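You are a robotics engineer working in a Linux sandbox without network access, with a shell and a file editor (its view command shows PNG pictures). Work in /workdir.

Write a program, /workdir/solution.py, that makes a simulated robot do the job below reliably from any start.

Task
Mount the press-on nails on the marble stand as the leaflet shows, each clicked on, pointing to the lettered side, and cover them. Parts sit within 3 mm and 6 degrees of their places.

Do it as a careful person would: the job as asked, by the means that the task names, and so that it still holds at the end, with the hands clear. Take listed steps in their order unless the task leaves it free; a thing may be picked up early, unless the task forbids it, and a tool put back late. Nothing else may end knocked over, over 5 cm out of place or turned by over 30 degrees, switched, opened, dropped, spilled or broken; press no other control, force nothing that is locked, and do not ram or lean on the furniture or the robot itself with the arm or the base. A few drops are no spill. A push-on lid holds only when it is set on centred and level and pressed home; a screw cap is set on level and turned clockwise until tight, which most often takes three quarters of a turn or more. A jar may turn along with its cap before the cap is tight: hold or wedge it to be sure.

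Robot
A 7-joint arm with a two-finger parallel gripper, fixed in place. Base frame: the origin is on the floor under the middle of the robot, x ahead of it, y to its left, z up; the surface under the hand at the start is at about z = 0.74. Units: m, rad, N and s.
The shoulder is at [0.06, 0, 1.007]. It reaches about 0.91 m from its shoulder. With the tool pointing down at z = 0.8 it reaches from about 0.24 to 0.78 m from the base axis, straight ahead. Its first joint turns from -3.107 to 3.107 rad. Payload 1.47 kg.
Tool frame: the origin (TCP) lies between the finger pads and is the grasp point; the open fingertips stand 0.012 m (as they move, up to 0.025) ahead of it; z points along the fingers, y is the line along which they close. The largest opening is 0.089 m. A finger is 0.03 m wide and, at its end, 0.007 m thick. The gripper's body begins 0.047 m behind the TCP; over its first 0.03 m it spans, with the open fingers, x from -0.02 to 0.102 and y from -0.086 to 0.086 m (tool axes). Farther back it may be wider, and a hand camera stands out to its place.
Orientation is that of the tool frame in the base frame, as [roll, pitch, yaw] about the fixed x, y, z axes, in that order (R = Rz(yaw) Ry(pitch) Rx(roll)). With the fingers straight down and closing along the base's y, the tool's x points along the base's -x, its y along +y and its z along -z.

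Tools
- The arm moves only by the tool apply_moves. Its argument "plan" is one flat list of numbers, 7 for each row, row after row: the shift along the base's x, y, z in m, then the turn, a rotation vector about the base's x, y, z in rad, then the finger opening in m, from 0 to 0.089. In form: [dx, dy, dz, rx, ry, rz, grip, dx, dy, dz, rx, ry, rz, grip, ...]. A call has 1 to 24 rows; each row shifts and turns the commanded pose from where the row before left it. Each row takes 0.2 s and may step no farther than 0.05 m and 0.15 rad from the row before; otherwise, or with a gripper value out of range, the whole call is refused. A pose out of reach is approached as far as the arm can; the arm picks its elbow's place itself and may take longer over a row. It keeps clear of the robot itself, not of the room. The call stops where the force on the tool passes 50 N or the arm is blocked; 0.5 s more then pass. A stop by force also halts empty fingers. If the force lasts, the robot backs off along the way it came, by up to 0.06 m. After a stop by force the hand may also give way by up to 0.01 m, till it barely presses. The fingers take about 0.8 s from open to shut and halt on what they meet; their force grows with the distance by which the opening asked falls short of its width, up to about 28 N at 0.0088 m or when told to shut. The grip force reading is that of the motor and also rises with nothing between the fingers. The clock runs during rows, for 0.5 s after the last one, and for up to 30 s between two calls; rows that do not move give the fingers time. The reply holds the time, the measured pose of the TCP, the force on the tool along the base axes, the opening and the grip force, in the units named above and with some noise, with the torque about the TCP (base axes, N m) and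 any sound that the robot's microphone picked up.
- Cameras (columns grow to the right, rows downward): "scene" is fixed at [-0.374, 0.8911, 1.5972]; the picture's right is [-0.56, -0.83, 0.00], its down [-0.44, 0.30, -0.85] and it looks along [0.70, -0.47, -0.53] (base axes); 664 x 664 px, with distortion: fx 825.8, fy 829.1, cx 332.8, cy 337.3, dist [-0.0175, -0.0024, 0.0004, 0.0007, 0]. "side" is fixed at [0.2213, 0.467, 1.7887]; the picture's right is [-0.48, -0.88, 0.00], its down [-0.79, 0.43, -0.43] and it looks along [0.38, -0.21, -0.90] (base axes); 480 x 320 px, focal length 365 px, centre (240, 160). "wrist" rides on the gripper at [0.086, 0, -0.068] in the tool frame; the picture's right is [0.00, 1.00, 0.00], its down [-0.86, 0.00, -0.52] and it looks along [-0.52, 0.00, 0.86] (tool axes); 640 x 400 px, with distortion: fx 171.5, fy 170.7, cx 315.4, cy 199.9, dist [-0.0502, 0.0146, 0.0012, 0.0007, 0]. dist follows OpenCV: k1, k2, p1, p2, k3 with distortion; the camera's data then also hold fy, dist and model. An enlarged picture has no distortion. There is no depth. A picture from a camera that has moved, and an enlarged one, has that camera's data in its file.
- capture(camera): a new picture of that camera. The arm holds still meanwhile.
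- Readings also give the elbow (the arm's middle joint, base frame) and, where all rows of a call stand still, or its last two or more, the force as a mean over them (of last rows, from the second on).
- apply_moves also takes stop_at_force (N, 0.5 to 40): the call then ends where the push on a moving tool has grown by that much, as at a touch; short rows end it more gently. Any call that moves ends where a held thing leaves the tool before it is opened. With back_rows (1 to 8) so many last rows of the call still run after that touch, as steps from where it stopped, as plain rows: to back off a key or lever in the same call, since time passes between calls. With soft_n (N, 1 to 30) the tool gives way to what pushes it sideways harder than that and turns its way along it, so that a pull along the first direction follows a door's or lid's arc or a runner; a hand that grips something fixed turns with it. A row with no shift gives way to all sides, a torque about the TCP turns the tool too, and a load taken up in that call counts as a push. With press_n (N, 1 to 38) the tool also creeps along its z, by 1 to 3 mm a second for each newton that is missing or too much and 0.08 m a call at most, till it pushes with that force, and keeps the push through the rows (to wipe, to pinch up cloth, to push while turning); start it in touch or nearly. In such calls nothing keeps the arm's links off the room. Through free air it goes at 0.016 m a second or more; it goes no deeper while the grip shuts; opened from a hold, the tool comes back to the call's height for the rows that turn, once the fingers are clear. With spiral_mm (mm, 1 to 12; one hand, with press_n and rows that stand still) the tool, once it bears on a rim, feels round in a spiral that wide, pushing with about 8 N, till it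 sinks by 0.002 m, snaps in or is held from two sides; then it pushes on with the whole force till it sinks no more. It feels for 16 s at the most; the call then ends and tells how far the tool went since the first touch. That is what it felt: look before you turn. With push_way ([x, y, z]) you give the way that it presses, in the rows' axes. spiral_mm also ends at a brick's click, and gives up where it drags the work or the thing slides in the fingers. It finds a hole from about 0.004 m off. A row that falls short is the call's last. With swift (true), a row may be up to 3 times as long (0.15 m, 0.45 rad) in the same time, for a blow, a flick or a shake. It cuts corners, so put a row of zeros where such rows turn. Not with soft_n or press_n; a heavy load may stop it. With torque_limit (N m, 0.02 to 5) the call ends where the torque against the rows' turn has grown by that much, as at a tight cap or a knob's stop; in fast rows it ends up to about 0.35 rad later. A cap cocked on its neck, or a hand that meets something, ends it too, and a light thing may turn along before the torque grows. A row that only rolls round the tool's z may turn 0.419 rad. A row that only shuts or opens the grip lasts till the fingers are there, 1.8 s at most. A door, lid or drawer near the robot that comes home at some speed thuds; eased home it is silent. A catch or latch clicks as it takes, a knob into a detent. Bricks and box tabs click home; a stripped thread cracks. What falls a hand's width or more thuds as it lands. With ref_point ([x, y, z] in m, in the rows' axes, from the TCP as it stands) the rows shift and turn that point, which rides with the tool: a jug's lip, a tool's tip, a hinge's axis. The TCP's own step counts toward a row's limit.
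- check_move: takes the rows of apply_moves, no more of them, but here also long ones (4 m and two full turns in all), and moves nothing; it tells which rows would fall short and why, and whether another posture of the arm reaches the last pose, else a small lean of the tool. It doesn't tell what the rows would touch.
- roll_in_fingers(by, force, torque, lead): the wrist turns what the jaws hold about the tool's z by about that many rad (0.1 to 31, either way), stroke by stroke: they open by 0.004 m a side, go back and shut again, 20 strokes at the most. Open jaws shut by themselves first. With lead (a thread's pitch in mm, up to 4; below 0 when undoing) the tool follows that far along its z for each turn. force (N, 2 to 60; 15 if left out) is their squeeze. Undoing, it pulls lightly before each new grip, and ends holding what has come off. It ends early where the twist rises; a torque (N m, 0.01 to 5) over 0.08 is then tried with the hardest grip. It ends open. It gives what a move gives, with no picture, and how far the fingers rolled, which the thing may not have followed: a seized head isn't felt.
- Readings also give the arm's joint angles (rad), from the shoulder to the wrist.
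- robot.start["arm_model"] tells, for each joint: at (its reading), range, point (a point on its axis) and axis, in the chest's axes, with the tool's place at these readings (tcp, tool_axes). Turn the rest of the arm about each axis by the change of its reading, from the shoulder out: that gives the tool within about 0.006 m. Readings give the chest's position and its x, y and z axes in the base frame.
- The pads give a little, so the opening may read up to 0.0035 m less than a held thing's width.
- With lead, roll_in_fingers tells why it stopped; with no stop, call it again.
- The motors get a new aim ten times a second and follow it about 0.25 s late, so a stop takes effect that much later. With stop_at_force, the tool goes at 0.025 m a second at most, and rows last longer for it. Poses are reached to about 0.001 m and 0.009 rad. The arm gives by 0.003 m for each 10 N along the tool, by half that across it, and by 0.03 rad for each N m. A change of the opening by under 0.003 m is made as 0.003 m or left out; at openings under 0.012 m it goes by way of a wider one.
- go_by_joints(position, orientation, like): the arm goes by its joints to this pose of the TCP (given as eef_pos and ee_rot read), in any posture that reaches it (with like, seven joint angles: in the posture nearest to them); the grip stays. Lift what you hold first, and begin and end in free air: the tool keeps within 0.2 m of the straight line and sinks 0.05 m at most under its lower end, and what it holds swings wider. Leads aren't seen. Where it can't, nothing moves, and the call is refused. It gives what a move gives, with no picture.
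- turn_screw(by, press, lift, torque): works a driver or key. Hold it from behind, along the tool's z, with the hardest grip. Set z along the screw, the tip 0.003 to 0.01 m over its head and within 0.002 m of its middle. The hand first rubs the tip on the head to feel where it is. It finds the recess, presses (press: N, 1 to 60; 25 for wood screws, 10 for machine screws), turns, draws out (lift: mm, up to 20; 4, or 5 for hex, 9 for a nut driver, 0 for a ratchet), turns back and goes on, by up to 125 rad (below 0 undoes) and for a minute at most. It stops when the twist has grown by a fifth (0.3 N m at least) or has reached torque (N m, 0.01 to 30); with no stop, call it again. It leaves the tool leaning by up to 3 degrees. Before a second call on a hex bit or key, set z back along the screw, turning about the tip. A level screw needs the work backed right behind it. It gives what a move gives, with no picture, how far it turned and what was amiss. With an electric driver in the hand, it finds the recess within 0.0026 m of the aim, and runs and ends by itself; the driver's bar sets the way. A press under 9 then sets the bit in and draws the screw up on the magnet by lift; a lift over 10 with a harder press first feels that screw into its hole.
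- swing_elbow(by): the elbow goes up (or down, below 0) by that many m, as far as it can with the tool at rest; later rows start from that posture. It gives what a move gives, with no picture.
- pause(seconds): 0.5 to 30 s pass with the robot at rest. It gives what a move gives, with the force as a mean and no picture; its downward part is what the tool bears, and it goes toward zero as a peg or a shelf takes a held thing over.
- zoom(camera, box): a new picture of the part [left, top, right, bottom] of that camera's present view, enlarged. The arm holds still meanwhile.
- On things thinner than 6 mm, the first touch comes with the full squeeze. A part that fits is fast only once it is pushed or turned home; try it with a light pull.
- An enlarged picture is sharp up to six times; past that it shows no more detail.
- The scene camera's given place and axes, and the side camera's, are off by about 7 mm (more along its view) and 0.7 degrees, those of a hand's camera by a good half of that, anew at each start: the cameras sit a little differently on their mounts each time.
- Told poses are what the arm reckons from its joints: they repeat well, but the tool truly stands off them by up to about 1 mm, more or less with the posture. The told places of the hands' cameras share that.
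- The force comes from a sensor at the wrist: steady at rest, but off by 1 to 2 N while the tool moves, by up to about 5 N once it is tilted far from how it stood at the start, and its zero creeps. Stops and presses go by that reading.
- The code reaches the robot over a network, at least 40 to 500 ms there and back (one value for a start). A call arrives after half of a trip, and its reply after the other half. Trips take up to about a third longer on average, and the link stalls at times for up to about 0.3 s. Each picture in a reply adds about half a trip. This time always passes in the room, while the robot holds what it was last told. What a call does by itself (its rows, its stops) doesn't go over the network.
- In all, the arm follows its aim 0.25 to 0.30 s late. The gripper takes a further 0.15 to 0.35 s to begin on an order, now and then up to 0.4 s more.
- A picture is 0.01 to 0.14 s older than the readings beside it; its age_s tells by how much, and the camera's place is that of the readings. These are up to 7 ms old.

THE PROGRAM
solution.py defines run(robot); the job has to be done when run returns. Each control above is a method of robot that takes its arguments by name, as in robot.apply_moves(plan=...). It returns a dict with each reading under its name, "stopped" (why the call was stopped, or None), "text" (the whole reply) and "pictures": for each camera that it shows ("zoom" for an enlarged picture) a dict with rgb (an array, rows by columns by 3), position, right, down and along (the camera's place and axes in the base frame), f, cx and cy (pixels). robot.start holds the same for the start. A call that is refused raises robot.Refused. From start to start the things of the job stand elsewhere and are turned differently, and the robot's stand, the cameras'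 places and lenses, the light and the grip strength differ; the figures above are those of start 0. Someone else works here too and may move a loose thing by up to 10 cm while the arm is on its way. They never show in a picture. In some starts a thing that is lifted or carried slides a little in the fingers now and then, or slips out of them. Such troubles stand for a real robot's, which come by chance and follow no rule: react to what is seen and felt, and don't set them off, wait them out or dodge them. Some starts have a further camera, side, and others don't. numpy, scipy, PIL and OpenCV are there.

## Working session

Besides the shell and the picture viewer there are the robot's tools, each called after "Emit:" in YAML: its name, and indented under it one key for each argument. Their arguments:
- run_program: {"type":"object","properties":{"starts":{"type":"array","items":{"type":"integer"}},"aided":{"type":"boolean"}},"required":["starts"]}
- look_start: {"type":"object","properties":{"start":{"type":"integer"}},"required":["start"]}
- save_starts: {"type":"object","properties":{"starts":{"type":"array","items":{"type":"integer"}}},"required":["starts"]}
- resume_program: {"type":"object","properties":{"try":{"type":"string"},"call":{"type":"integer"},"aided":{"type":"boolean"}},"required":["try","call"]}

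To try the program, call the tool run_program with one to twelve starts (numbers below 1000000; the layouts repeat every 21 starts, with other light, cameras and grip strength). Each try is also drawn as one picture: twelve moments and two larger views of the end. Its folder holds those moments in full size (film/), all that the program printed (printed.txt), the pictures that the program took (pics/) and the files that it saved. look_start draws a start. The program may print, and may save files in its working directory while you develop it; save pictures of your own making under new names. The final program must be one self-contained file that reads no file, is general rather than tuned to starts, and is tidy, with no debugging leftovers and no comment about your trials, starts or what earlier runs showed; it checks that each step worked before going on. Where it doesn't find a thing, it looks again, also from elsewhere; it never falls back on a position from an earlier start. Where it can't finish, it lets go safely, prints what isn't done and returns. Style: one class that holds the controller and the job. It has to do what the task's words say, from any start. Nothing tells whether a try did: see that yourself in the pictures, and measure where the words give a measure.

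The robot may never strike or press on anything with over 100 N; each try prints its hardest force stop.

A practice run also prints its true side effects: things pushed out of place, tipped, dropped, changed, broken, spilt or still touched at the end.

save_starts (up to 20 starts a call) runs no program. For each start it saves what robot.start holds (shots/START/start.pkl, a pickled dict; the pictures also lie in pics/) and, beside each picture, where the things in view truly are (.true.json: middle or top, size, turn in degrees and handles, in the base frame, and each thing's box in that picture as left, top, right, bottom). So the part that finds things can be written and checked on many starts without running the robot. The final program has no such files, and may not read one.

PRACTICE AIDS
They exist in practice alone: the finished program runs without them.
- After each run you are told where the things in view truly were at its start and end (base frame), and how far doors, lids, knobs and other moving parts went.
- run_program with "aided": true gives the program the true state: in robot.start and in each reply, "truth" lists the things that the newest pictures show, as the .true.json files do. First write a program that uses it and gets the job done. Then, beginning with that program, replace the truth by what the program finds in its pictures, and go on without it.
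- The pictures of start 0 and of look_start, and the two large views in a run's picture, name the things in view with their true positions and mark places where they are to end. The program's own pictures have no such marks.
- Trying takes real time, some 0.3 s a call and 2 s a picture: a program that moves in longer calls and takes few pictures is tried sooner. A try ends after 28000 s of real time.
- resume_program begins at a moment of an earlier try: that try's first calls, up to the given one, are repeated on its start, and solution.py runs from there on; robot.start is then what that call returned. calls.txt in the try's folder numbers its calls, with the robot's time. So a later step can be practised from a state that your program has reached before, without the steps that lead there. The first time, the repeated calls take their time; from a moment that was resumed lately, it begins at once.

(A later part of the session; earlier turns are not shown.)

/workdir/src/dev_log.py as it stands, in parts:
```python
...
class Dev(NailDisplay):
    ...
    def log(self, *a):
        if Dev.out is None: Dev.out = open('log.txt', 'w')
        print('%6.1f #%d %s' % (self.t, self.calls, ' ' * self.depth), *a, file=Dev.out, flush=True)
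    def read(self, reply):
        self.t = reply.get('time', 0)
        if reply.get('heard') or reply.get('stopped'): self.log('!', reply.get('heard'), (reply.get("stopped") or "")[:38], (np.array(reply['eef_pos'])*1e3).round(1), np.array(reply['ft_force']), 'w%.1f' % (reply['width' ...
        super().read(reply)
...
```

```bash
cd /workdir; cat src/f_grasp.py src/g_find.py
```

```text
    # ---- Choosing a grasp

    @staticmethod
    def square_pinches(thing):
        """Ways to pinch a part between opposite faces, in its own frame, with the box that the pads have to miss."""
        def pinch(centre, line, width, depths, missed=None):
            return Record(centre=np.multiply(centre, MM), line=line, width=width * MM, skew=np.zeros(3), depths=depths,
                          missed=missed, cost=0.3 * bool(missed))

        x, y, z = np.eye(3)
        if thing.kind == "holder":
            lines = [level(yaw) for yaw in np.arange(0, 180, 20) * DEG] if tilt(thing) < 20 * DEG else [
                thing.axes.T @ unit(np.cross(thing.axes[:, 2], UP))]
            return ([pinch((0, 0, 10.5), line, 19.7, (6, 4)) for line in lines]
                    + [pinch((0, 0, 36), line, 17.7, (8, 5), (24, 24, 0, 15, 12)) for line in lines])
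        length, width = NAILS[thing.kind]
        return [pinch((-1.5, 0, 11), y, max(width, 12.5), (8, 6, 4)), pinch((1, 0, 11), y, max(width, 12.5), (2.5,)),
                pinch((0.08 * length, 0, 14.7), x, length, (7, 5, 4, 3.2, 2.5)),
                pinch((0, 0, 4.5), x, 12.5, (5, 3.5), (length, width + 2, 10, 18)), pinch((0, 0, 8.3), z, 16.8, (5, 4))]

    @staticmethod
    def skew_pinches(thing):
        """Pinches along any level line, between the outermost points, where friction holds them."""
        points, found = np.vstack(SHAPES[thing.kind]), []
        for yaw in np.arange(0, 180, 10) * DEG:
            line = thing.axes.T @ level(yaw)
            span = points @ line
            one, other = points[span > span.max() - 0.4 * MM], points[span < span.min() + 0.4 * MM]
            apart = np.linalg.norm(np.cross(one[:, None] - other, line), axis=2)
            i, j = np.unravel_index(apart.argmin(), apart.shape)
            if apart[i, j] < 0.55 * np.ptp(span):
                found.append(Record(centre=(one[i] + other[j]) / 2, line=line, width=np.ptp(span), missed=None,
                                    skew=(one[i] - other[j]) / 2, depths=(5, 3.5, 2.2),
                                    cost=1 + 3 * apart[i, j] / np.ptp(span)))
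        return found

    def upright_grasps(self, thing):
        """Grasps from straight above that fit the way in which a thing is set on the stand."""
        if tilt(thing) > 3 * DEG:
            return []
        if thing.kind == "holder":
            yaws, width, tips = np.arange(0, 360, 15) * DEG, 19.7 * MM, 9.5 * MM
        elif thing.kind == "cover":
            yaws, width, tips = heading(thing.axes[:, 1]) + np.array([0, np.pi]), 16 * MM, 69 * MM
        else:
            yaws, width, tips = [heading(-thing.axes[:, 0])], max(NAILS[thing.kind][1], 12.5) * MM, 3 * MM
        tcp = thing.place + (tips + fingertip(width)) * UP
        grasps = [Record(tcp=tcp, axes=hand_axes(yaw), width=width, opening=width + 2 * room, cost=cost, put=None,
                         centre=thing.place, line=None if thing.kind not in NAILS else thing.axes[:, 1])
                  for yaw in yaws for room, cost in ROOMS]
        return self.clear_grasps(thing, grasps)

    def clear_grasps(self, thing, grasps):
        """The grasps that the hand can come down to without brushing anything, at a cost for small gaps."""
        floors, obstacles, kept = self.floors(), self.obstacles(thing), []
        for width, opening in {(grasp.width, grasp.opening) for grasp in grasps}:
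            group = [grasp for grasp in grasps if (grasp.width, grasp.opening) == (width, opening)]
            tcp, axes = np.array([grasp.tcp for grasp in group]), np.array([grasp.axes for grasp in group])
            low = np.minimum(*(self.hand_clearance(tcp, axes, span, floors) for span in (width, opening)))
            good = np.flatnonzero(low > SKIN + 0.6 * MM)
            if len(good):
                gap = np.min([self.hand_clearance(tcp[good] + rise * UP, axes[good], opening, obstacles)
                              for rise in (0, 0.012, 0.025)], 0)
                for i, room in zip(good, gap):
                    group[i].cost += 250 * max(0, 8 * MM - room)
                    kept += [group[i]] * int(room > 1.8 * MM)
        return kept

    def turning_grasps(self, thing, pinches):
        """Grasps by which a part can be set down elsewhere, more upright if possible, each with the lean to do so."""
        points = np.vstack(corners(thing))[::3]
        ups = np.array([hand_axes(0, lean)[2] for lean in LEANS])
        grasps = []
        for pinch in pinches:
            centre, line, width = thing.place + thing.axes @ pinch.centre, thing.axes @ pinch.line, pinch.width
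            if abs(line[2]) > 0.45:
                continue
            if abs(line[2]) < 0.15:
                line = unit(line * (1, 1, 0))
            down = unit(line * line[2] - UP)
            group = []
            for side, lean in product((1, -1), LEANS):
                axes = turn(side * line * -lean) @ np.column_stack([np.cross(side * line, down), side * line, down])
                skew = np.abs(thing.axes @ pinch.skew @ axes)
                group += [Record(tcp=centre - axes @ (along * MM, 0, fingertip(width) - depth * MM - skew[2]), axes=axes,
                                 width=width, opening=width + 2 * room, centre=centre, line=line, frame=(side, lean),
                                 cost=pinch.cost + cost + 0.03 * abs(along) + 2.5 / depth + 3 * abs(line[2])
                                 + 0.4 * abs(lean))
                          for along, depth, (room, cost) in product((-11, -8, -4, 0, 4, 8, 11), pinch.depths, ROOMS)
                          if abs(along) + skew[0] / MM < 12 and (abs(along) in (0, 8) or tilt(thing) > 20 * DEG)]
            group = self.clear_grasps(thing, group)
            if not group:
                continue
            tcp, axes = np.array([grasp.tcp for grasp in group]), np.array([grasp.axes for grasp in group])
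            balls = self.hand_balls(width)
            lowest = (balls[:, :3] @ ups.T - balls[:, 3:] - 4 * MM * (balls[:, 3:] > 0.01)).min(0)
            under = (((points - tcp[:, None]) @ axes) @ ups.T).min(1)
            drop = np.maximum(0, under - lowest + 0.6 * MM)
            slant = np.arccos(np.clip((thing.axes[:, 2] @ axes) @ ups.T, -1, 1)) / DEG
            steep = np.abs((thing.axes[:, 0] @ axes) @ ups.T) * (thing.kind in NAILS)
            costs = np.where(slant < (22 if thing.kind in NAILS else 8), slant / 12,
                             np.where(slant < 110, 5 + np.abs(slant - 90) / 20, 8 + slant / 90))
            costs = costs + 5 * steep + 0.5 * drop / MM + 0.4 * np.abs(LEANS) + 1000 * (drop > 3 * MM)
            if pinch.missed:
                costs[self.hand_clearance(tcp, axes, width, [self.solid(thing, *pinch.missed)]) < 0] += 1000
            best = {}
            for grasp, row in zip(group, costs):
                grasp.cost, grasp.put = grasp.cost + row.min(), LEANS[row.argmin()]
                if grasp.cost < getattr(best.get(grasp.frame), "cost", 1000):
                    best[grasp.frame] = grasp
            grasps += best.values()
        return grasps

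    def choose(self, grasps, doubt):
        """The cheapest grasp that the arm reaches.  Doubt varies the choice after a failure."""
        for grasp in grasps:
            grasp.cost += doubt * self.chance.random()
        grasps = sorted(grasps, key=lambda grasp: grasp.cost)
        for first in range(0, len(grasps), 48):
            batch = grasps[first:first + 48]
            joints, effort = self.postures(np.array([grasp.tcp for grasp in batch]),
                                           np.array([grasp.axes for grasp in batch]))
            total = 0.3 * effort + [grasp.cost for grasp in batch]
            if np.isfinite(total.min()):
                grasp = batch[total.argmin()]
                grasp.joints = joints[total.argmin()]
                return grasp
        return None

    def plan(self, thing):
        doubt = 0.8 * min(self.failures[thing.kind], 4)
        direct = self.choose(self.upright_grasps(thing), doubt)
        if thing.kind == "cover" or direct and direct.cost < 1.6 + doubt:
            return direct
        square = self.choose(self.turning_grasps(thing, self.square_pinches(thing)), doubt)
        if square and square.cost < 7.5 + doubt:
            return square
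        skew = self.choose(self.turning_grasps(thing, self.skew_pinches(thing)), doubt)
        return min(filter(None, (square, skew)), key=lambda grasp: grasp.cost, default=None) or direct

    # ---- Finding the things

    def over_stand(self, along, height, yaw=0.0):
        """Brings the TCP to a height over the plate, with the camera on the lettered side."""
        stand = self.stand
        self.travel(stand.place + stand.axes @ (along, 0, PLATE[3] * MM + height),
                    hand_axes(heading(stand.axes[:, 1]) + yaw))
        self.settle()

    def calibrate(self):
        """Feels the height of the plate, then learns from pictures of it how the camera sits on its mount."""
        self.stand_clear(0)
        self.over_stand(HOLE_PITCH / 2, 0.11)
        shut = self.picture(self.tcp + 0.02 * self.axes[:, 2], 0.02)
        self.reach(self.tcp - 0.072 * UP)
        if not self.feel_down(0.026):
            raise Setback("the stand was not felt")
        self.table = self.stand.place[2] = self.tcp[2] - fingertip(0) - PLATE[3] * MM
        self.stand_clear(WIDE_OPEN)
        views = []
        for along, height, yaw in ((0, 100, 0), (0, 100, -80), (0, 100, -40), (0, 100, 40), (0, 100, 80), (70, 100, 0),
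                                   (-70, 100, 0), (0, 200, 0)):
            self.over_stand(along * MM, height * MM, yaw * DEG)
            views.append(self.picture(self.stand.place + PLATE[3] * MM * UP, 0.09))
        self.fit_mount(views, shut)
        self.calibrated = True
        return views

    def fit_mount(self, views, shut):
        """Corrects the camera's mount till pictures of the stand agree and one of the shut fingertips shows them right."""
        for view in views:
            seen = self.refit(self.stand, view, (6, 6, 6, 0, 0, 2), self.stand.axes, 6)
            view.slack[:3] = (self.stand.place - seen.place) @ view.axes
        if self.fit(self.stand, views, (8, 8, 0, 0, 0, 2), (7, 7, 5, 4, 4), calibrate=True) < 0.8:
            raise Setback("the stand was not seen clearly")
        tips = self.refit(pose("fingertips", shut.tcp, shut.tool), shut, (2, 2, 0, 0, 0, 0), shut.tool)
        if tips.share > 0.35:
            shut.anchor = pose("fingertips", shut.tcp, shut.tool)
            shift = np.r_[(shut.tcp - tips.place) @ shut.axes, 0, 0, 0]
            self.mount_error = self.mount_error + shift
            for view in views:
                view.slack = view.slack - shift
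            self.fit(self.stand, views + [shut], (4, 4, 0, 0, 0, 2), (7, 5, 4, 4), calibrate=True)

    def survey(self):
        """Maps the whole table; returns the pictures."""
        self.haze = 90
        self.stand_clear(WIDE_OPEN)
        views = list(self.tiles())
        if self.balance is None:
            self.set_balance(views)
        self.map_table(views)
        if self.stand_moved or not self.calibrated:
            self.map_stand(views)
        if self.calibrated:
            return views
        closer = self.calibrate()
        self.map_table(views)
        return views + closer[-1:]

    def missing(self):
        wanted = Counter(holder=len(NAILS), **dict.fromkeys(SEATS, 1))
        return wanted - Counter(thing.kind for thing in self.things())

    def lose(self, thing, reason):
        """Forgets where a thing is, so that it is looked for; returns the setback."""
        self.held = None
        self.last_seen = np.r_[thing.place[:2], self.table]
        if thing is self.cover:
            self.cover = None
        else:
            self.parts.remove(thing)
        return Setback(f"the {thing.name} {reason}")

    def search(self):
        """Looks for what is missing: round the place where it was last seen, or else all over the table."""
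        near, self.last_seen = self.last_seen, None
        if self.calibrated and not self.stand_moved and (
                self.failures["search"] if near is None else self.distance(near, [self.solid(self.stand, *MARBLE)]) < 0):
            self.check_seats()
            if not self.missing():
                return
        if near is None:
            views = self.survey()
        else:
            self.haze = 50 if self.cover else 90
            self.stand_clear(WIDE_OPEN)
            self.face(near, 0.3, (15, 30, 45))
            views = [self.picture(near, 0.14)]
        if self.cover is None:
            self.examine(views, ["cover"], lambda seen: np.linalg.norm(seen.place - self.stand.place))
        if self.cover:
            self.haze = 50
            self.examine(views, ["holder"], lambda seen: (seen.area < 200, -heading(seen.place)))
            self.examine(views, list(NAILS), lambda seen: (seen.kind == "white", -seen.area))
        if near is None and self.missing():
            raise Setback("not found: " + ", ".join(self.missing()))

    def check_seats(self):
        """Looks whether missing parts sit at their places after all."""
        self.haze = 50 if self.cover else 90
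        for kind, seat in [(kind, seat) for kind in self.missing() if kind != "cover" for seat in self.free_seats(kind)]:
            if kind in self.missing() and (kind == "holder" or seat not in self.free_seats("holder")):
                self.stand_clear(WIDE_OPEN)
                self.over_stand(seat * HOLE_PITCH, 0.1)
                goal = self.goal(kind, seat)
                view = self.picture(middle(goal), 0.035)
                guesses = [pose(kind, goal.place, turn(yaw * DEG * UP) @ goal.axes)
                           for yaw in range(0, 360 if kind in NAILS else 1, 15)]
                for guess in guesses:
                    guess.share = self.fit(guess, [view], (2, 2, 0, 0, 0, 8), (20, 14, 10, 7, 5, 4))
                part = max(guesses, key=lambda guess: guess.share)
                if part.share > 0.45 and np.linalg.norm(part.place - goal.place) < 4 * MM:
                    part.seat = seat
                    self.parts.append(part)

    def examine(self, views, kinds, order):
        """Inspects the sightings of some kinds in turn, till none of these kinds is missing."""
        visited = []
        for seen in sorted((seen for view in views for seen in self.sightings(view) if seen.kind in kinds), key=order):
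            wanted = [kind for kind in kinds if kind in self.missing()]
            settled = visited + [middle(thing) for thing in self.things() if thing.kind in kinds and thing.seat is None]
            if not wanted or seen.kind not in wanted + ["white"] or any(
                    np.linalg.norm(np.cross(place - seen.eye, seen.ray)) < 0.012 for place in settled):
                continue
            visited.append(seen.place)
            try:
                self.inspect(wanted, seen.place)
            except Setback:
                self.stand_clear(WIDE_OPEN)

    def inspect(self, kinds, near):
        """Looks closely at a point, from several sides if need be, and takes note of the thing that is there."""
        yaws = np.arange(0, 360, 20) * DEG
        for _ in range(3):
            self.face(near, 0.17, (30, 45, 58), yaws)
            yaws = yaws[np.abs(wrap(yaws - heading(-self.axes[:, 0]))) > 45 * DEG]
            views, found = [], []
            for reach in (0.045, 0.035):
                if views:
                    self.sidestep()
                views.append(self.picture(near, reach))
                misses = [(np.linalg.norm(np.cross(near - seen.eye, seen.ray)), seen)
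                          for seen in self.sightings(views[-1]) if seen.kind in kinds or seen.kind == "white" and kinds[0] in NAILS]
                if misses and min(miss for miss, _ in misses) < 0.03:
                    found.append(min(misses, key=lambda pair: pair[0])[1])
                    across = [np.eye(3) - np.outer(seen.ray, seen.ray) for seen in found]
                    near = near + np.linalg.solve(sum(across) + 0.01 * np.eye(3),
                                                  sum(part @ (seen.eye - near) for part, seen in zip(across, found)))
                if not found:
                    return
            guesses = [self.recognise(kind, near, views, self.known()) for kind in kinds
                       if any(seen.kind in (kind, "white") for seen in found)]
            thing = max(guesses, key=lambda guess: guess.share)
            if thing.share < 0.65:
                propped = self.recognise(thing.kind, near, views, self.known(), rests=PROPPED)
                thing = propped if propped.share > thing.share + 0.05 else thing
            if thing.share > 0.55 and self.note(thing, views):
                return

    def note(self, thing, views):
        """Rests a thing that was found on what bears it and adds it to those known; tells whether it is sound."""
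        centre = middle(thing)
        upright = tilt(thing) < 7 * DEG
        if upright:
            thing.axes = turn(heading(thing.axes[:, 0]) * UP)
            thing.place += centre - middle(thing)
        points = np.vstack(corners(thing, SHAPES["case"] if thing.kind == "cover" else None))
        gap = (points[:, 2] - self.floor(points)).min()
        if abs(gap) < 3 * MM:
            self.fit(thing, views, (2, 2, 0, 0, 0, 3), (8, 5, 4))
            thing.lift = gap
            thing.place[2] -= gap
        if thing.kind == "cover":
            thing.axes = turn(-np.pi / 2 * UP)
            self.face_cover(thing, 90)
            if thing.share < 0.5:
                return False
            self.cover = thing
        else:
            self.parts.append(thing)
        for seat in self.free_seats(thing.kind):
            if upright and np.linalg.norm(thing.place - self.goal(thing.kind, seat).place) < 3 * MM:
                thing.seat = seat
        return True
```

```bash
cd /workdir; cat src/h_job.py
```

```text
    # ---- Handling

    def hold(self, thing):
        self.held = thing
        thing.axes_in_hand, thing.place_in_hand = self.axes.T @ thing.axes, self.axes.T @ (thing.place - self.tcp)

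    def hand_pose(self, place, axes):
        """The tool pose at which the held thing has this pose."""
        tool = axes @ self.held.axes_in_hand.T
        return place - tool @ self.held.place_in_hand, tool

    def hover(self, grasp, height):
        above = grasp.tcp + height * UP
        self.travel(above, grasp.axes, self.inverse(above[None], grasp.axes[None], grasp.joints[None])[0][0])
        self.settle()

    def pick(self, thing, grasp):
        """Checks from just above that a thing is still there, comes down round it and grips it."""
        self.stand_clear(grasp.opening)
        lift, thing.lift = thing.lift * UP, 0.0
        thing.place, grasp.tcp = thing.place + lift, grasp.tcp + lift
        self.hover(grasp, np.ptp(np.vstack(corners(thing))[:, 2]) + 0.015)
        now = self.look_again(thing)
        twist = now.axes @ thing.axes.T
        if now.share < 0.38 or np.linalg.norm(middle(now) - middle(thing)) > 9 * MM or abs(rotvec(twist)[2]) > 12 * DEG:
            raise self.lose(thing, "is no longer where it was")
        tcp, axes = now.place + twist @ (grasp.tcp - thing.place), twist @ grasp.axes
        thing.place, thing.axes = now.place, now.axes
        self.come_down(thing, tcp, axes, lift)
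        self.set_grip(0)
        if self.width < 5 * MM or grasp.put is None and abs(self.width - grasp.width) > 3.5 * MM:
            self.set_grip(grasp.opening)
            raise self.lose(thing, "was not gripped well")
        thing.place = thing.place + axes[:, 1] * ((self.tcp - tcp) @ axes[:, 1])
        if thing.kind not in NAILS and grasp.put is None:
            thing.axes = self.axes @ hand_axes(np.pi / 2).T
        self.hold(thing)

    def look_again(self, thing):
        """Where one close picture shows a thing whose height and attitude are known."""
        view = self.picture(middle(thing), 0.032)
        now = max(self.recognise(thing.kind, middle(thing), [view], [], thing.axes),
                  self.refit(thing, view, (2, 2, 0, 0, 0, 6), np.eye(3)), key=lambda guess: guess.share)
        if thing.kind == "cover":
            self.face_cover(now, 25)
        return now

    def come_down(self, thing, tcp, axes, lift):
        """Lowers the open fingers round a thing.  Close over a floor, they feel for it and take their height from it."""
        gap = self.hand_clearance(tcp[None] - lift, axes[None], self.grip, self.floors())[0] - SKIN
        try:
            self.reach(np.r_[tcp[:2], self.tcp[2] - 8 * MM], axes)
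            self.reach(tcp + 5 * MM * UP, axes)
        except Setback:
            raise self.lose(thing, "was in the way of the fingers") from None
        if self.feel_down(self.tcp[2] - tcp[2] + (gap + 3 * MM) * (gap < 2.5 * MM)):
            if self.tcp[2] > tcp[2] + 2 * MM:
                raise self.lose(thing, "was in the way of the fingers")
            thing.place[2] += self.tcp[2] + gap - tcp[2]
            tcp[2] = self.tcp[2] + gap
        if self.tcp[2] < tcp[2] - 0.4 * MM:
            self.reach(tcp, axes)

    def release(self, room):
        """Opens the fingers by some room on each side and lifts them off the thing."""
        thing, self.held = self.held, None
        self.set_grip(self.width + 2 * room)
        self.rise(np.ptp(np.vstack(corners(thing))[:, 2]) + 0.012)
        self.settle()

    def set_aside(self, lean, sag=0.0):
        """Sets the held thing down on a free part of the table, with the hand at a lean, allowing for some sag."""
        thing, load = self.held, self.load()
        others = self.solids()[1:]
        spots = np.array([(x, y, self.table + 5 * MM) for x in np.arange(0.33, 0.55, 0.03) for y in np.arange(-0.3, 0.5, 0.04)])
        room = np.minimum(self.distance(spots, others), [self.on_table(spot) for spot in spots])
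        cost = 40 * np.maximum(0, 0.09 - room) + np.linalg.norm(spots - (thing.place + self.stand.place) / 2, axis=1)
        choices = [(rank, yaw) for rank in cost.argsort()[:6] for yaw in np.arange(0, 360, 30) * DEG]
        axes = np.array([hand_axes(yaw, lean) for _, yaw in choices])
        points = load @ axes.transpose(0, 2, 1)
        tcp = np.array([spots[rank] for rank, _ in choices]) - points.mean(1)
        tcp[:, 2] = self.table - points[..., 2].min(1)
        gap = self.hand_clearance(tcp, axes, self.width + 0.02, others, load)
        joints, effort = self.postures(tcp + (0.025 + sag) * UP, axes)
        total = effort + self.postures(tcp, axes)[1] + [4 * cost[rank] for rank, _ in choices] + 1000 * (gap < 0.012)
        best = total.argmin()
        if total[best] > 500:
            raise Setback("there was no room to set a thing down")
        self.travel(tcp[best] + (0.025 + sag) * UP, axes[best], joints[best])
        self.reach(tcp[best] + (0.01 + sag) * UP, axes[best])
        self.put_down(0.025 + sag)

    def put_down(self, depth):
        """Lowers the held thing till it touches, lets go and forgets its pose, which it may change as it settles."""
        thing = self.held
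        self.feel_down(depth)
        self.release(0.01)
        self.lose(thing, "was put down")
        return thing

    # ---- Mounting

    def goal(self, kind, seat):
        stand = self.stand
        return pose(kind, stand.place + stand.axes @ (seat * HOLE_PITCH, 0, FITS[kind][0] * MM),
                    stand.axes @ turn(-np.pi / 2 * UP * (kind in NAILS)))

    def free_seats(self, kind):
        taken = [thing.seat for thing in self.things() if thing.kind == kind]
        return [seat for seat in (range(2, -3, -1) if kind == "holder" else [SEATS[kind]]) if seat not in taken]

    def look_at_stand(self):
        view = self.picture(self.stand.place + PLATE[3] * MM * UP, 0.085)
        stand = pose("stand", self.stand.place, self.stand.axes)
        if self.fit(stand, [view], (3, 3, 3, 0, 0, 2), (14, 10, 7, 5, 4)) < 0.4:
            self.stand_moved = True
            raise Setback("the stand is no longer where it was")
        top = PLATE[3] * MM * UP
        stand.place = self.ground_point(view, self.project(view, stand.place + top), self.table + top[2]) - top
        self.place_stand(stand)

    def look_at_seat(self, kind, seat, view):
        """Corrects the stand's place by one of its holes or holders; tells whether a picture shows it."""
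        known = self.goal("holder", seat)
        if kind == "hole":
            known = pose(kind, np.r_[known.place[:2], self.table], known.axes)
        now = self.refit(known, view, (2, 2, 0, 0, 0, 0), known.axes)
        if now.share > 0.4:
            self.place_stand(pose("stand", self.stand.place + now.place - known.place, self.stand.axes))
        return now.share > 0.4

    def look_in_hand(self):
        """Measures how the held thing sits in the fingers."""
        thing = self.held
        view = self.picture(middle(thing) - 0.008 * UP * (thing.kind == "holder"), 0.032)
        now = self.refit(thing, view, (2, 1, 0, 0, 2, 4 * (thing.kind in NAILS)), self.axes)
        if thing.kind == "cover":
            now.place, now.axes = now.place + middle(now) - middle(pose("cover", now.place, thing.axes)), thing.axes
            self.face_cover(now, 20)
        if now.share < 0.3:
            raise Setback(f"the {thing.name} has turned in the fingers")
        thing.place, thing.axes = now.place, now.axes
        self.hold(thing)
        return view

    def line_up(self, seat):
        """The pose that the held thing is to take, from a picture that shows it just above its place."""
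        kind = self.held.kind
        view = self.look_in_hand()
        if kind == "cover":
            self.look_at_stand()
        elif not self.look_at_seat("holder" if kind in NAILS else "hole", seat, view):
            self.look_at_stand()
            if kind in NAILS:
                self.parts = [part for part in self.parts if (part.kind, part.seat) != ("holder", seat)]
            raise Setback(f"the place for the {self.held.name} is not as it should be")
        return self.goal(kind, seat)

    def insert(self, seat):
        """Lowers the held thing into its seat.  A part first touches the rim, which tells how deep it sits in the hand."""
        thing = self.held
        depth = (FITS[thing.kind][1] - FITS[thing.kind][0]) * MM
        goal = self.goal(thing.kind, seat)
        self.travel(*self.hand_pose(np.r_[goal.place[:2], self.table + 0.095], goal.axes))
        self.settle()
        self.look_at_stand()
        self.look_in_hand()
        goal = self.goal(thing.kind, seat)
        self.reach(*self.hand_pose(goal.place + (depth + 7 * MM) * UP, goal.axes))
        for offset in RIM_SPOTS[thing.kind] + [(0, 0), (0, 0), (0, 1), (0, -1), (1, 0), (-1, 0)]:
            on_rim = offset in RIM_SPOTS[thing.kind]
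            goal = self.line_up(seat)
            aim = goal.place + self.stand.axes[:, :2] @ offset * MM
            self.reach(*self.hand_pose(aim + (depth + (7 if on_rim else 2.5) * MM) * UP, goal.axes), 0.4 * MM)
            self.snapped = False
            if not self.feel_down(depth + 12 * MM, force=2.5 if on_rim else 7):
                raise Setback(f"the {thing.name} found nothing under it")
            height = thing.place[2] - goal.place[2]
            if height < depth / 2 and not on_rim:
                return
            thing.place[2] += depth - height
            self.hold(thing)
            self.rise(5 * MM)
            self.reach(*self.hand_pose(goal.place + (depth + 5 * MM) * UP, goal.axes), 1.5 * MM)
        raise Setback(f"the {thing.name} does not go in")

    def press(self):
        """Pushes straight down, harder and harder, till a snap is heard; tells whether it was.

        The arm bends under the push, so its aim is led against the bending and the hand stays over the part.
        """
        self.settle()
        tcp, axes, rest = self.tcp, self.axes, self.wrench

        def bear(force):
            astray = np.r_[(tcp - self.tcp) * (1, 1, 0), rotvec(axes @ self.axes.T)]
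            change = astray - self.compliance() @ (rest + (0, 0, force, 0, 0, 0) - self.wrench)
            return self.rows(change[:3], change[3:], 2)

        force = 0
        while not self.snapped and force < (31 if self.held else 42) and tcp[2] - self.tcp[2] < 3.5 * MM and bear(force + 3.5):
            force += 3.5
        for _ in range(8):
            if self.wrench[2] - rest[2] < 2:
                break
            bear(max(0, self.wrench[2] - rest[2] - 10))
        return self.snapped

    def confirm(self, thing):
        """Checks that a thing sits at its place."""
        goal = self.goal(thing.kind, thing.seat)
        now = self.look_again(pose(thing.kind, goal.place, thing.axes))
        if now.share < 0.36 or np.linalg.norm(now.place - goal.place) > 2.5 * MM:
            raise self.lose(thing, "does not sit at its place")
        thing.place, thing.axes = now.place, now.axes

    def mount(self, thing):
        """Brings a thing to its seat or, if it cannot be taken the right way or is not due, stands it up elsewhere."""
        grasp = self.plan(thing)
        if grasp is None:
            self.failures[thing.kind] += 0.5
            self.make_room(thing)
            return
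        if grasp.put is not None or any(rank(other) < rank(thing) for other in self.loose()):
            self.failures[thing.kind] += 0.25
            self.shift(thing, grasp)
            return
        self.pick(thing, grasp)
        self.rise(0.025)
        seat = self.free_seats(thing.kind)[0]
        self.insert(seat)
        thing.clicked = thing.kind in NAILS and self.press()
        thing.seat = seat
        self.release(4 * MM)
        self.confirm(thing)
        self.failures[thing.kind] /= 2

    def shift(self, thing, grasp):
        """Moves a thing to a free part of the table."""
        self.pick(thing, grasp)
        self.rise(0.025)
        self.set_aside(grasp.put or 0.0)
        self.inspect_again(thing)

    def make_room(self, thing):
        """Frees a part that offers no grasp: takes away a loose thing beside it, nudges it, or takes out a bare holder."""
        topped = [part.seat for part in self.parts if part.kind in NAILS]
        beside = [other for other in self.things() if other is not thing
                  and self.distance(middle(thing), self.bulk(other)) < 0.04
                  and (other.seat is None or other.seat not in topped and self.failures[thing.kind] > 2)]
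        for other in sorted(beside, key=lambda other: other.seat is not None):
            self.ignored = other
            helps, self.ignored = self.plan(thing), None
            grasp = helps and self.plan(other)
            if grasp:
                self.shift(other, grasp)
                return
        self.nudge(thing)

    def pushes(self, thing):
        """Ways to shove a part towards open room with the shut fingertips."""
        centre, solids = middle(thing), self.solids(thing)
        points = np.vstack(corners(thing)) - centre
        found = []
        for yaw, far in product(heading(self.stand.axes[:, 0]) + np.arange(0, 360, 22.5) * DEG, (0.02, 0.011)):
            way = level(yaw)
            ahead = self.distance(centre + points[::5] + far * way + 2 * MM * UP, solids[1:]).min()
            if ahead < -1.5 * MM or self.on_table(centre + far * way) < 0.05:
                continue
            for across, lean, height in product((0, 180, 90, -90), (0, -25, 25, -50), (2, 5, 9)):
                axes = hand_axes(yaw + across * DEG, lean * DEG)
                tips = (cuboid(30, 14, 0, 0) + (0, 0, fingertip(0))) @ axes.T
                start = (centre + way * ((points @ way).min() - (tips @ way).max() - 4 * MM)
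                         + (points[:, 2].min() + height * MM - tips[:, 2].min()) * UP
                         - level(yaw + np.pi / 2) * (tips @ level(yaw + np.pi / 2)).mean())
                path = start + np.vstack([np.outer((0.03, 0.012), UP), np.outer(np.linspace(0, far + 4 * MM, 4), way)])
                gap = self.hand_clearance(path, np.array([axes] * len(path)), 0, solids).min()
                if gap > 2.2 * MM:
                    found.append(Record(tcp=start, axes=axes, way=way, far=far + 4 * MM, cost=0.02 * abs(lean)
                                        + 0.4 * (across % 180 == 0) + 0.1 * height - 100 * far
                                        - 60 * min(ahead, 0.03) - 150 * min(gap, 8 * MM)))
        return found

    def nudge(self, thing):
        push = self.choose(self.pushes(thing), 1.0)
        if push is None:
            raise self.lose(thing, "cannot be reached")
        self.stand_clear(0)
        self.hover(push, 0.035)
        self.lose(thing, "is being moved")
        self.reach(push.tcp, push.axes)
        self.move(push.tcp + push.far * push.way, step=3 * MM, stop_at_force=6)
        self.move(push.tcp, step=5 * MM)
        self.inspect_again(pose(thing.kind, thing.place + push.far * push.way, thing.axes))

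    def inspect_again(self, thing):
        self.haze = 50
        self.stand_clear(WIDE_OPEN)
        self.inspect([thing.kind], middle(thing))

    def push_home(self, nail):
        """Clicks a nail on with the shut fingertips."""
        self.stand_clear(0)
        self.over_stand(nail.seat * HOLE_PITCH, nail.place[2] - self.table + 0.01 + fingertip(0))
        self.look_at_stand()
        self.confirm(nail)
        self.reach(nail.place + (0.021 + fingertip(0)) * UP)
        self.snapped = False
        if self.feel_down(0.01):
            self.press()
            nail.clicked = True
        self.rise(0.025)
        self.settle()
        self.confirm(nail)

    def askew(self, nail):
        allowed = min(3.5 + 0.5 * self.failures[nail.kind], 5) * DEG
        return abs(wrap(heading(nail.axes[:, 0]) - heading(-self.stand.axes[:, 1]))) > allowed

    def straighten(self, nail):
        """Turns a mounted nail till it points to the lettered side."""
        self.failures[nail.kind] += 0.5
        grasp = self.choose(self.upright_grasps(nail), 0)
        if grasp is None:
            raise Setback(f"the {nail.name} cannot be turned")
        self.pick(nail, grasp)
        self.look_in_hand()
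        self.reach(*self.hand_pose(nail.place, self.goal(nail.kind, nail.seat).axes))
        self.release(4 * MM)
        self.confirm(nail)

    # ---- The job

    def loose(self):
        return [thing for thing in self.things() if thing.seat is None]

    def undone(self):
        nails = {part.kind: part for part in self.parts if part.kind in NAILS and part.seat is not None}
        lacking = [f"{len(self.free_seats('holder'))} holders are not in their holes"] * bool(self.free_seats("holder"))
        for kind in NAILS:
            if kind not in nails:
                lacking.append(f"the {kind} nail is not mounted")
            elif not nails[kind].clicked or self.askew(nails[kind]):
                lacking.append(f"the {kind} nail is not clicked on straight")
        return lacking + ["the cover is not on"] * bool(self.free_seats("cover"))

    def step(self):
        """Does the next thing in the leaflet's order, but first takes off the stand what has fallen on it."""
        if self.missing() or self.stand_moved:
            self.task = "search"
            self.search()
            self.stand_moved = False
            return
        self.haze, self.last_seen = 0, None
        for nail in self.parts:
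            if nail.kind in NAILS and nail.seat is not None and (not nail.clicked or self.askew(nail)):
                self.task = nail.kind
                (self.straighten if nail.clicked else self.push_home)(nail)
                return
        over_marble = [self.solid(self.stand, *MARBLE[:2], 0, 200)]
        thing = min(self.loose(), key=lambda thing: (
            self.distance(middle(thing), over_marble) > 0, rank(thing),
            (tilt(thing) > 7 * DEG) + np.linalg.norm(thing.place - self.shoulder)
            + 3 * int(self.failures[thing.kind]) * self.chance.random()))
        self.task = thing.kind
        if self.loose() == [self.cover] and not self.reviewed:
            self.review()
        else:
            self.reviewed = False
            self.mount(thing)

    def review(self):
        """Looks over all the nails once more before they are covered."""
        self.stand_clear(WIDE_OPEN)
        self.over_stand(0, 0.13)
        self.look_at_stand()
        for nail in [part for part in self.parts if part.kind in NAILS]:
            self.confirm(nail)
        self.reviewed = True

    def let_go(self):
        """Sets down what the hand still holds, which may hang lower than is known."""
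        for attempt in (lambda: (self.rise(0.03), self.set_aside(0.0, 0.025)), lambda: self.put_down(0.15)):
            try:
                if self.held:
                    attempt()
            except Setback as setback:
                print(f"Setback: {setback}.")

    def work(self):
        while self.undone() and max(self.failures.values(), default=0) < 9:
            try:
                self.step()
            except (Setback, self.robot.Refused, ValueError, cv2.error) as setback:
                print(f"Setback: {setback}.")
                self.failures[self.task] += 1
                self.let_go()
        self.haze = 150
        self.stand_clear(WIDE_OPEN)
        print("Not done: " + "; ".join(self.undone()) + "." if self.undone() else "The nails are mounted and covered.")


def run(robot):
    NailDisplay(robot).work()
```

```bash
cd /workdir; cat src/dev_log.py; cat src/x_chaos.py; cat lg.sh sb.sh; cat dbg.py
```

```text
import pickle, time, traceback
np.set_printoptions(suppress=True, linewidth=200, precision=2)
def brief(x):
    if isinstance(x, Thing):
        return '<%s %s rpy%s s%.2f%s>' % (x.kind, (x.place*1e3).round(1), Rotation.from_matrix(x.axes).as_euler('xyz', degrees=True).round(1), x.share, '' if x.seat is None else ' seat%d' % x.seat)
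    if isinstance(x, Record):
        if hasattr(x, 'rgb'): return 'v%d' % x.n
        if hasattr(x, 'put'): return 'grasp(w%.1f o%.1f tcp%s lean%.0f put%s c%.1f)' % (x.width*1e3, x.opening*1e3, (x.tcp*1e3).round(1), -np.degrees(np.arcsin(x.axes[2,0])), None if x.put is None else round(x.put/DEG), x.cost)
        return 'rec'
    if isinstance(x, np.ndarray): return str((x*1e3).round(1)) if x.shape == (3,) else 'arr'
    if isinstance(x, (list, tuple)): return '[' + ' '.join(brief(y) for y in x[:3]) + (' ..]' if len(x) > 3 else ']')
    if isinstance(x, float): return '%.4g' % x
    return str(x) if not callable(x) else 'fn'
class Dev(NailDisplay):
    n = 0; depth = 0; t = 0; calls = 0; quiet = 0
    out = None; shares = []
    def log(self, *a):
        if Dev.out is None: Dev.out = open('log.txt', 'w')
        print('%6.1f #%d %s' % (self.t, self.calls, ' ' * self.depth), *a, file=Dev.out, flush=True)
    def read(self, reply):
        self.t = reply.get('time', 0)
        if reply.get('heard') or reply.get('stopped'): self.log('!', reply.get('heard'), (reply.get("stopped") or "")[:38], (np.array(reply['eef_pos'])*1e3).round(1), np.array(reply['ft_force']), 'w%.1f' % (reply['width']*1e3))
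        super().read(reply)
    def view(self, shot, tcp, axes, opening):
        self.n += 1
        held = self.held and pose(self.held.kind, self.held.place, self.held.axes)
        pickle.dump(dict(shot={k: (cv2.imencode('.png', v)[1] if k == 'rgb' else v) for k, v in shot.items()}, tcp=tcp, axes=axes, opening=opening, joints=self.joints, tag=self.task, truth=self.truth,
                         state=dict({k: getattr(self, k) for k in 'balance dim table_top table mount_error clutter haze'.split()},
                                    **{k: (lambda x: x and vars(x))(getattr(self, k)) for k in ('stand', 'cover', 'leaflet', 'held')},
                                    **{k: [vars(x) for x in getattr(self, k)] for k in ('parts', 'boards')})), open('v%03d.pkl' % self.n, 'wb'))
        v = super().view(shot, tcp, axes, opening); v.n = self.n
        return v
    def fit(self, thing, views, play, *a, **k):
        before = pose(thing.kind, thing.place, thing.axes)
        share = super().fit(thing, views, play, *a, **k)
        self.shares.append(share)
        if not self.quiet:
            self.log('fit', thing.kind, brief(views), 's%.2f' % share, 'd', ((thing.place - before.place)*1e3).round(2), (rotvec(thing.axes @ before.axes.T)/DEG).round(2), *(['mount', self.mount_error/np.repeat([MM, DEG], 3)] if k.get('calibrate') else []))
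        return share
    def recognise(self, kind, near, views, known=(), attitude=None, rests=RESTS):
        self.quiet += 1; r = super().recognise(kind, near, views, known, attitude, rests); self.quiet -= 1
        self.log('recognise', brief(views), brief(r), 'd', ((middle(r) - near)*1e3).round(2), '' if attitude is None else 'dyaw %.1f' % (rotvec(r.axes @ attitude.T)[2]/DEG))
        return r
    def refit(self, thing, view, play, frame, span=2):
        self.quiet += 1; r = super().refit(thing, view, play, frame, span); self.quiet -= 1
        self.log('refit', brief(view), brief(r), 'd', ((r.place - thing.place)*1e3).round(2), (rotvec(r.axes @ thing.axes.T)/DEG).round(1)); return r
    def face_cover(self, cover, span):
        a = pose('cover', cover.place, cover.axes); super().face_cover(cover, span)
        self.log('face_cover v%d' % self.n, brief(cover), 'd', ((cover.place - a.place)*1e3).round(2), (rotvec(cover.axes @ a.axes.T)/DEG).round(1))
    def check_seats(self):
        self.quiet += 1; self.shares = []; super().check_seats(); self.quiet -= 1; self.log('seats best', max(self.shares, default=0))
    def hold(self, thing):
        super().hold(thing); self.log('hold', (thing.place_in_hand*1e3).round(2), 'w%.1f' % (self.width*1e3), brief(thing))
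    pressing = None
    def press(self):
        self.pressing = self.tcp
        try: return super().press()
        finally: self.pressing = None
    def rows(self, *a, **k):
        r = super().rows(*a, **k)
        if self.pressing is not None: self.log('bear', ((self.tcp - self.pressing)*1e3).round(1), self.wrench)
        return r
    def hop(self, tcp, axes, joints):
        self.aim = (self.joints, joints, self.tcp, tcp); return super().hop(tcp, axes, joints)
    def reach(self, tcp, axes=None, within=0.6 * MM):
        t0 = self.t; super().reach(tcp, axes, within); self.log('reach %.0fs' % (self.t - t0), (tcp*1e3).round(1), 'err', ((self.tcp - tcp)*1e3).round(2), '' if axes is None else (rotvec(self.axes @ axes.T)/DEG).round(2))
    def feel_down(self, depth, force=2.5, step=MM):
        a = self.tcp; r = super().feel_down(depth, force, step); self.log('feel_down %.1f' % (depth*1e3), r, ((self.tcp - a)*1e3).round(2), self.wrench[:3]); return r
def traced(name):
    plain = getattr(Dev, name)
    def f(self, *a, **k):
        self.log(name, *[brief(x) for x in a]); self.depth += 1; t0 = time.process_time()
        try:
            r = plain(self, *a, **k)
            if r is not None and name not in ('survey', 'calibrate', 'look_in_hand'): self.log('->', brief(r), 'cpu %.1f' % (time.process_time() - t0))
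            return r
        except Setback as e:
            self.log('SETBACK', e); raise
        except Exception as e:
            self.log('ERROR', traceback.format_exc()[-600:]); raise
        finally: self.depth -= 1
    setattr(Dev, name, f)
for name in 'survey calibrate search inspect note plan pick release set_aside insert line_up check_seats make_room nudge shift press confirm mount push_home straighten let_go retreat review'.split(): traced(name)
def run(robot):
    pickle.dump(dict(robot.start), open('start.pkl', 'wb'))
    Dev.truth = None
    d = globals().get("Dev_factory", Dev)(robot)
    def counted(name):
        plain = getattr(robot, name)
        def f(**k):
            try: r = plain(**k)
            except robot.Refused as e: d.log('REFUSED', name, str(e)[:30], *d.aim); raise
            d.calls += 1
            if name == 'zoom': d.truth = r.get('truth')
            return r
        setattr(robot, name, f)
    for name in ('apply_moves', 'go_by_joints', 'pause', 'zoom'): counted(name)
    try: d.work()
    except Exception: print(traceback.format_exc()[-700:])
    print('t %.0f calls %d pics %d cpu %.0f' % (d.t, d.calls, d.n, time.process_time()))

class Chaos(Dev):
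    """Dev only: lets things fall at chosen moments."""
    fuse = None
    def hold(self, thing):
        new = self.held is None
        super().hold(thing)
        key = 'nail' if thing.kind in NAILS else thing.kind
        if new:
            self.fuse = None
            if self.drops[key] > 0 and thing.seat is None and self.rng.random() < self.odds[key]:
                self.fuse = int(self.rng.integers(*self.span[key])); self.key = key
    def hop(self, tcp, axes, joints):
        if self.held is None or self.fuse is None: return super().hop(tcp, axes, joints)
        self.fuse -= 1
        far = np.linalg.norm(tcp - self.tcp)
        if self.fuse > 0 or far < 0.03 and self.fuse > -1 or self.key == 'cover' and np.linalg.norm((tcp - self.tcp)[:2]) < .03: return super().hop(tcp, axes, joints)
        thing, self.fuse = self.held, None
        self.drops[self.key] -= 1
        share = self.rng.uniform(.2, .9)
        self.move(self.tcp + share * (tcp - self.tcp), turn(share * rotvec(axes @ self.axes.T)) @ self.axes)
        self.log('CHAOS drop', brief(thing)); print('forced drop', thing.kind)
        self.held = None; self.grip = self.width + 0.012
        way = unit(tcp - self.tcp) * 0.02
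        self.rows(way * 3, count=3); self.settle()
        raise self.lose(thing, 'was dropped on purpose')
def Dev_factory(robot):
    d = Chaos(robot)
    d.rng = np.random.default_rng(int(abs(robot.start['eef_pos'][0] * 1e6 + robot.start['eef_pos'][1] * 1e5)) + SEED)
    d.drops, d.odds, d.span = dict(DROPS), ODDS, SPAN
    return d
#!/bin/sh
# lg.sh dir pattern before after [nth]
f=runs/$1/log.txt; n=$(grep -n "$2" $f | sed -n "${5:-1}p" | cut -d: -f1); a=$((n-$3)); [ $a -lt 1 ] && a=1
sed -n "${a},$((n+$4))p" $f | sed -E 's/: the force on the tool changed[^[]*/ /; s/: the force on the tool ch/ /; s/  +/ /g; s/\[ /[/g' | cut -c1-170
#!/bin/sh
# sb.sh RUN [before]: context of the first line of each setback
for f in runs/$1*/log.txt; do echo "== $f"; awk -v B=${2:-3} '{h[NR]=$0} / pick /{p=$0} /SETBACK/{ if (NR>last+1) { if (p!=lp) print p; lp=p; for(i=NR-B;i<=NR;i++) if (h[i]!=p) print h[i]; print ""}; last=NR}' $f | sed -E 's/: the force on the too//; s/  +/ /g; s/\[ /[/g' | cut -c1-165; done
import numpy as np, cv2, pickle, glob, os, sys, subprocess
from data import mont, Rb
subprocess.run('cd /workdir; cat src/a_head.py > _m.py; echo >> _m.py; cat src/b_motion.py src/c_camera.py src/d_vision.py src/e_survey.py src/f_grasp.py src/g_find.py src/h_job.py >> _m.py',shell=True)
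from _m import *
np.set_printoptions(suppress=True,linewidth=170,precision=2)
def load(run,n,j=None):
    d='runs/'+run
    if j is None:
        r=Rb(); r.start=pickle.load(open(d+'/start.pkl','rb')); j=NailDisplay(r)
    v=pickle.load(open(d+'/v%03d.pkl'%n,'rb')); v['shot']['rgb']=cv2.imdecode(v['shot']['rgb'],1)
    st=v['state']; mk=lambda x: x and Thing(**{k:w for k,w in x.items() if k in Thing.__dataclass_fields__})
    for k,x in st.items(): setattr(j,k,[mk(y) for y in x] if k in('parts','boards') else mk(x) if k in('stand','cover','leaflet','held') else x)
    if j.held: j.held=min([t for t in j.things() if t.kind==j.held.kind],key=lambda t:np.linalg.norm(t.place-j.held.place))
    j.tcp,j.axes,j.width=v['tcp'],v['axes'],v['opening']; j.grip=j.width
    if 'joints' in v: j.joints=v['joints']
    w=j.view(v['shot'],v['tcp'],v['axes'],v['opening']); w.truth=v['truth']; w.n=n
    return j,w
def draw(j,w,things=(),text=''):
    im=np.clip(w.rgb*(1 if j.balance is None else j.balance),0,255).astype(np.uint8).copy()
    for t in things:
        if t is None: continue
        for u in j.outline(w,t)[1][::2]: cv2.circle(im,tuple(np.round(u).astype(int).tolist()),1,(255,0,255),-1)
    cv2.putText(im,'v%d %s'%(w.n,text),(4,20),0,.7,(255,255,0),2)
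    return cv2.resize(im,(640,400))
def sheet_of(items,cols=3,w=500,over=True):
    ims=[]
    for run,n in items:
        j,v=load(run,n); ims.append(draw(j,v,j.things() if over else [],run[4:]))
    mont(ims,'m.png',cols,w)
if __name__=='__main__':
    items=[];over=True
    for a in sys.argv[1:]:
        if a=='raw': over=False
        elif '_' in a: run=a
        else: items.append((run,int(a)))
    sheet_of(items,over=over)
```

```bash
cd /workdir; ls runs | tail -8; ls runs/020_start1 | grep -v pkl; for s in 1 7 9; do echo == $s; cat runs/020_start$s/printed.txt | head -30; grep -n -i -E "5[0-9]\.[0-9] N|6[0-9]\.[0-9] N|passed|blocked" runs/020_start$s/calls.txt | head; done; head -c 1500 runs/020_start1/calls.txt
```

```text
019_start7
019_start9
020_start1
020_start12
020_start14
020_start4
020_start7
020_start9
calls.txt
film
film.png
log.txt
pics
printed.txt
solution.py
== 1
forced drop holder
Setback: the holder was dropped on purpose.
Setback: the holder is no longer where it was.
forced drop pink
Setback: the pink nail was dropped on purpose.
Setback: the cover slipped out of the fingers.
forced drop cover
Setback: the cover was dropped on purpose.
Setback: no clear route was found.
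The nails are mounted and covered.
t 1762 calls 1397 pics 196 cpu 85
== 7
Setback: the stand was not felt.
forced drop holder
Setback: the holder was dropped on purpose.
Setback: the holder slipped out of the fingers.
Setback: the purple nail slipped out of the fingers.
forced drop white
Setback: the white nail was dropped on purpose.
Setback: the pink nail was not gripped well.
Setback: the blue nail was in the way of the fingers.
Setback: the white nail was not gripped well.
forced drop cover
Setback: the cover was dropped on purpose.
Setback: not found: cover.
Setback: not found: cover.
Setback: not found: cover.
Setback: not found: cover.
Setback: not found: cover.
Setback: not found: cover.
Setback: not found: cover.
Setback: not found: cover.
Not done: the cover is not on.
t 2993 calls 2259 pics 337 cpu 182
== 9
forced drop holder
Setback: the holder was dropped on purpose.
forced drop purple
Setback: the purple nail was dropped on purpose.
forced drop red
Setback: the red nail was dropped on purpose.
Setback: the pink nail slipped out of the fingers.
Setback: the arm was held up on its way.
Setback: the red nail was not gripped well.
Setback: the red nail slipped out of the fingers.
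Setback: the red nail slipped out of the fingers.
forced drop cover
Setback: the cover was dropped on purpose.
Setback: not found: cover.
Setback: not found: cover.
Setback: not found: cover.
Setback: not found: cover.
Setback: not found: cover.
Setback: not found: cover.
Setback: not found: cover.
Setback: not found: cover.
Setback: not found: cover.
Not done: the cover is not on.
t 2943 calls 2501 pics 416 cpu 270
1 0.8 s apply_moves
2 1.7 s apply_moves
3 3.0 s go_by_joints
4 4.4 s go_by_joints
5 5.9 s go_by_joints
6 7.2 s go_by_joints
7 8.4 s pause
8 8.5 s zoom
9 10.6 s go_by_joints
10 11.6 s go_by_joints
11 12.7 s pause
12 12.9 s zoom
13 14.2 s go_by_joints
14 16.1 s go_by_joints
15 17.2 s pause
16 17.3 s zoom
17 19.5 s go_by_joints
18 20.5 s go_by_joints
19 21.6 s pause
20 21.8 s zoom
21 23.0 s go_by_joints
22 24.1 s go_by_joints
23 25.2 s pause
24 25.4 s zoom
25 26.6 s go_by_joints
26 28.0 s go_by_joints
27 29.1 s pause
28 29.3 s zoom
29 31.3 s go_by_joints
30 32.7 s go_by_joints
31 33.8 s pause
32 34.0 s zoom
33 38.3 s apply_moves
34 41.0 s apply_moves
35 42.1 s go_by_joints
36 43.4 s go_by_joints
37 44.6 s pause
38 44.7 s zoom
39 48.4 s apply_moves
40 49.5 s pause
41 53.7 s apply_moves
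42 54.8 s pause
43 56.2 s apply_moves
44 57.3 s pause
45 59.4 s apply_moves
46 61.3 s apply_moves
47 62.2 s go_by_joints
48 63.4 s pause
49 63.5 s zoom
50 66.0 s go_by_joints
51 67.2 s pause
52 67.4 s zoom
53 69.1 s go_by_joints
54 70.2 s pause
55 70.4 s zoom
56 73.0 s go_by_joints
57 75.0 s go_by_joints
58 77.7 s go_by_joints
59 78.8 s pause
60 78.9 s zoom
61 80.7 s go_by_joints
62 81.8 s pause
63 81.9 s zoom
64 84.7 s go_by_joints
65 86.7 s go_by_joints
66 89.3 s go_by_joints
67 90.4 s pause
68 90.6 s zoom
69 92.0 s go_by_joints
70 93.1 s pause
71 93.2 s zoom
72 94.5 s go_by_joints
73 95.7 s pause
74 95.8 s zoom
75 101.6 s go_by_joints
76 102.7 s pause
77 102.8 s zoom
78 104.6 s apply_moves
79 10
```

```bash
cd /workdir; for s in 1 7 9; do echo == $s; grep -n " ! " runs/020_start$s/log.txt | sed -E 's/.*! //; s/\[.*//' | sed -E 's/[0-9.]+/N/g' | sort | uniq -c | sort -rn | head -12; done; for s in 1 7 9; do grep -n " ! " runs/020_start$s/log.txt | grep -v "changed\|: the force on the tool ch\|None \|  \[" | cut -c1-170 | head -10; done
```

```text
== 1
     50 None stopped in row N: the force on the too 
     26 None stopped in row N: the force on the to 
      5 snap  
      1 None stopped in row N: the held thing left  
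== 7
     55 None stopped in row N: the force on the too 
     37 None stopped in row N: the force on the to 
      5 snap  
      1 None the held thing left the tool; the comm 
      1 None stopped in row N: the held thing left  
== 9
     63 None stopped in row N: the force on the too 
     28 None stopped in row N: the force on the to 
      5 snap  
      2 None the held thing left the tool; the comm 
```

```bash
cd /workdir; cat > z1.py <<'E'
import re,sys,glob
for f in sorted(glob.glob('runs/'+sys.argv[1]+'*/log.txt')):
    L=open(f).read().split('\n')
    for i,l in enumerate(L):
        if ' ! ' in l:
            a=re.findall(r'\[([^\]]*)\]',l)
            try: F=[float(x) for x in a[-1].split()]
            except: continue
            import numpy as np
            if np.linalg.norm(F)>float(sys.argv[2]): print(f[5:-8],i,re.sub(r' +',' ',l)[:150])
E
python3 z1.py 020 22 | grep -v snap; grep -n "SETBACK the arm was held\|no clear route" runs/020_start{1,7,9}/log.txt | head
```

```text
runs/020_start1/log.txt:879:1593.9 #1262    SETBACK no clear route was found
runs/020_start1/log.txt:880:1593.9 #1262   SETBACK no clear route was found
runs/020_start9/log.txt:648:1250.4 #1030     SETBACK the arm was held up on its way
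runs/020_start9/log.txt:649:1250.4 #1030    SETBACK the arm was held up on its way
runs/020_start9/log.txt:650:1250.4 #1030   SETBACK the arm was held up on its way
runs/020_start9/log.txt:1106:2097.3 #1770    SETBACK no clear route was found
```

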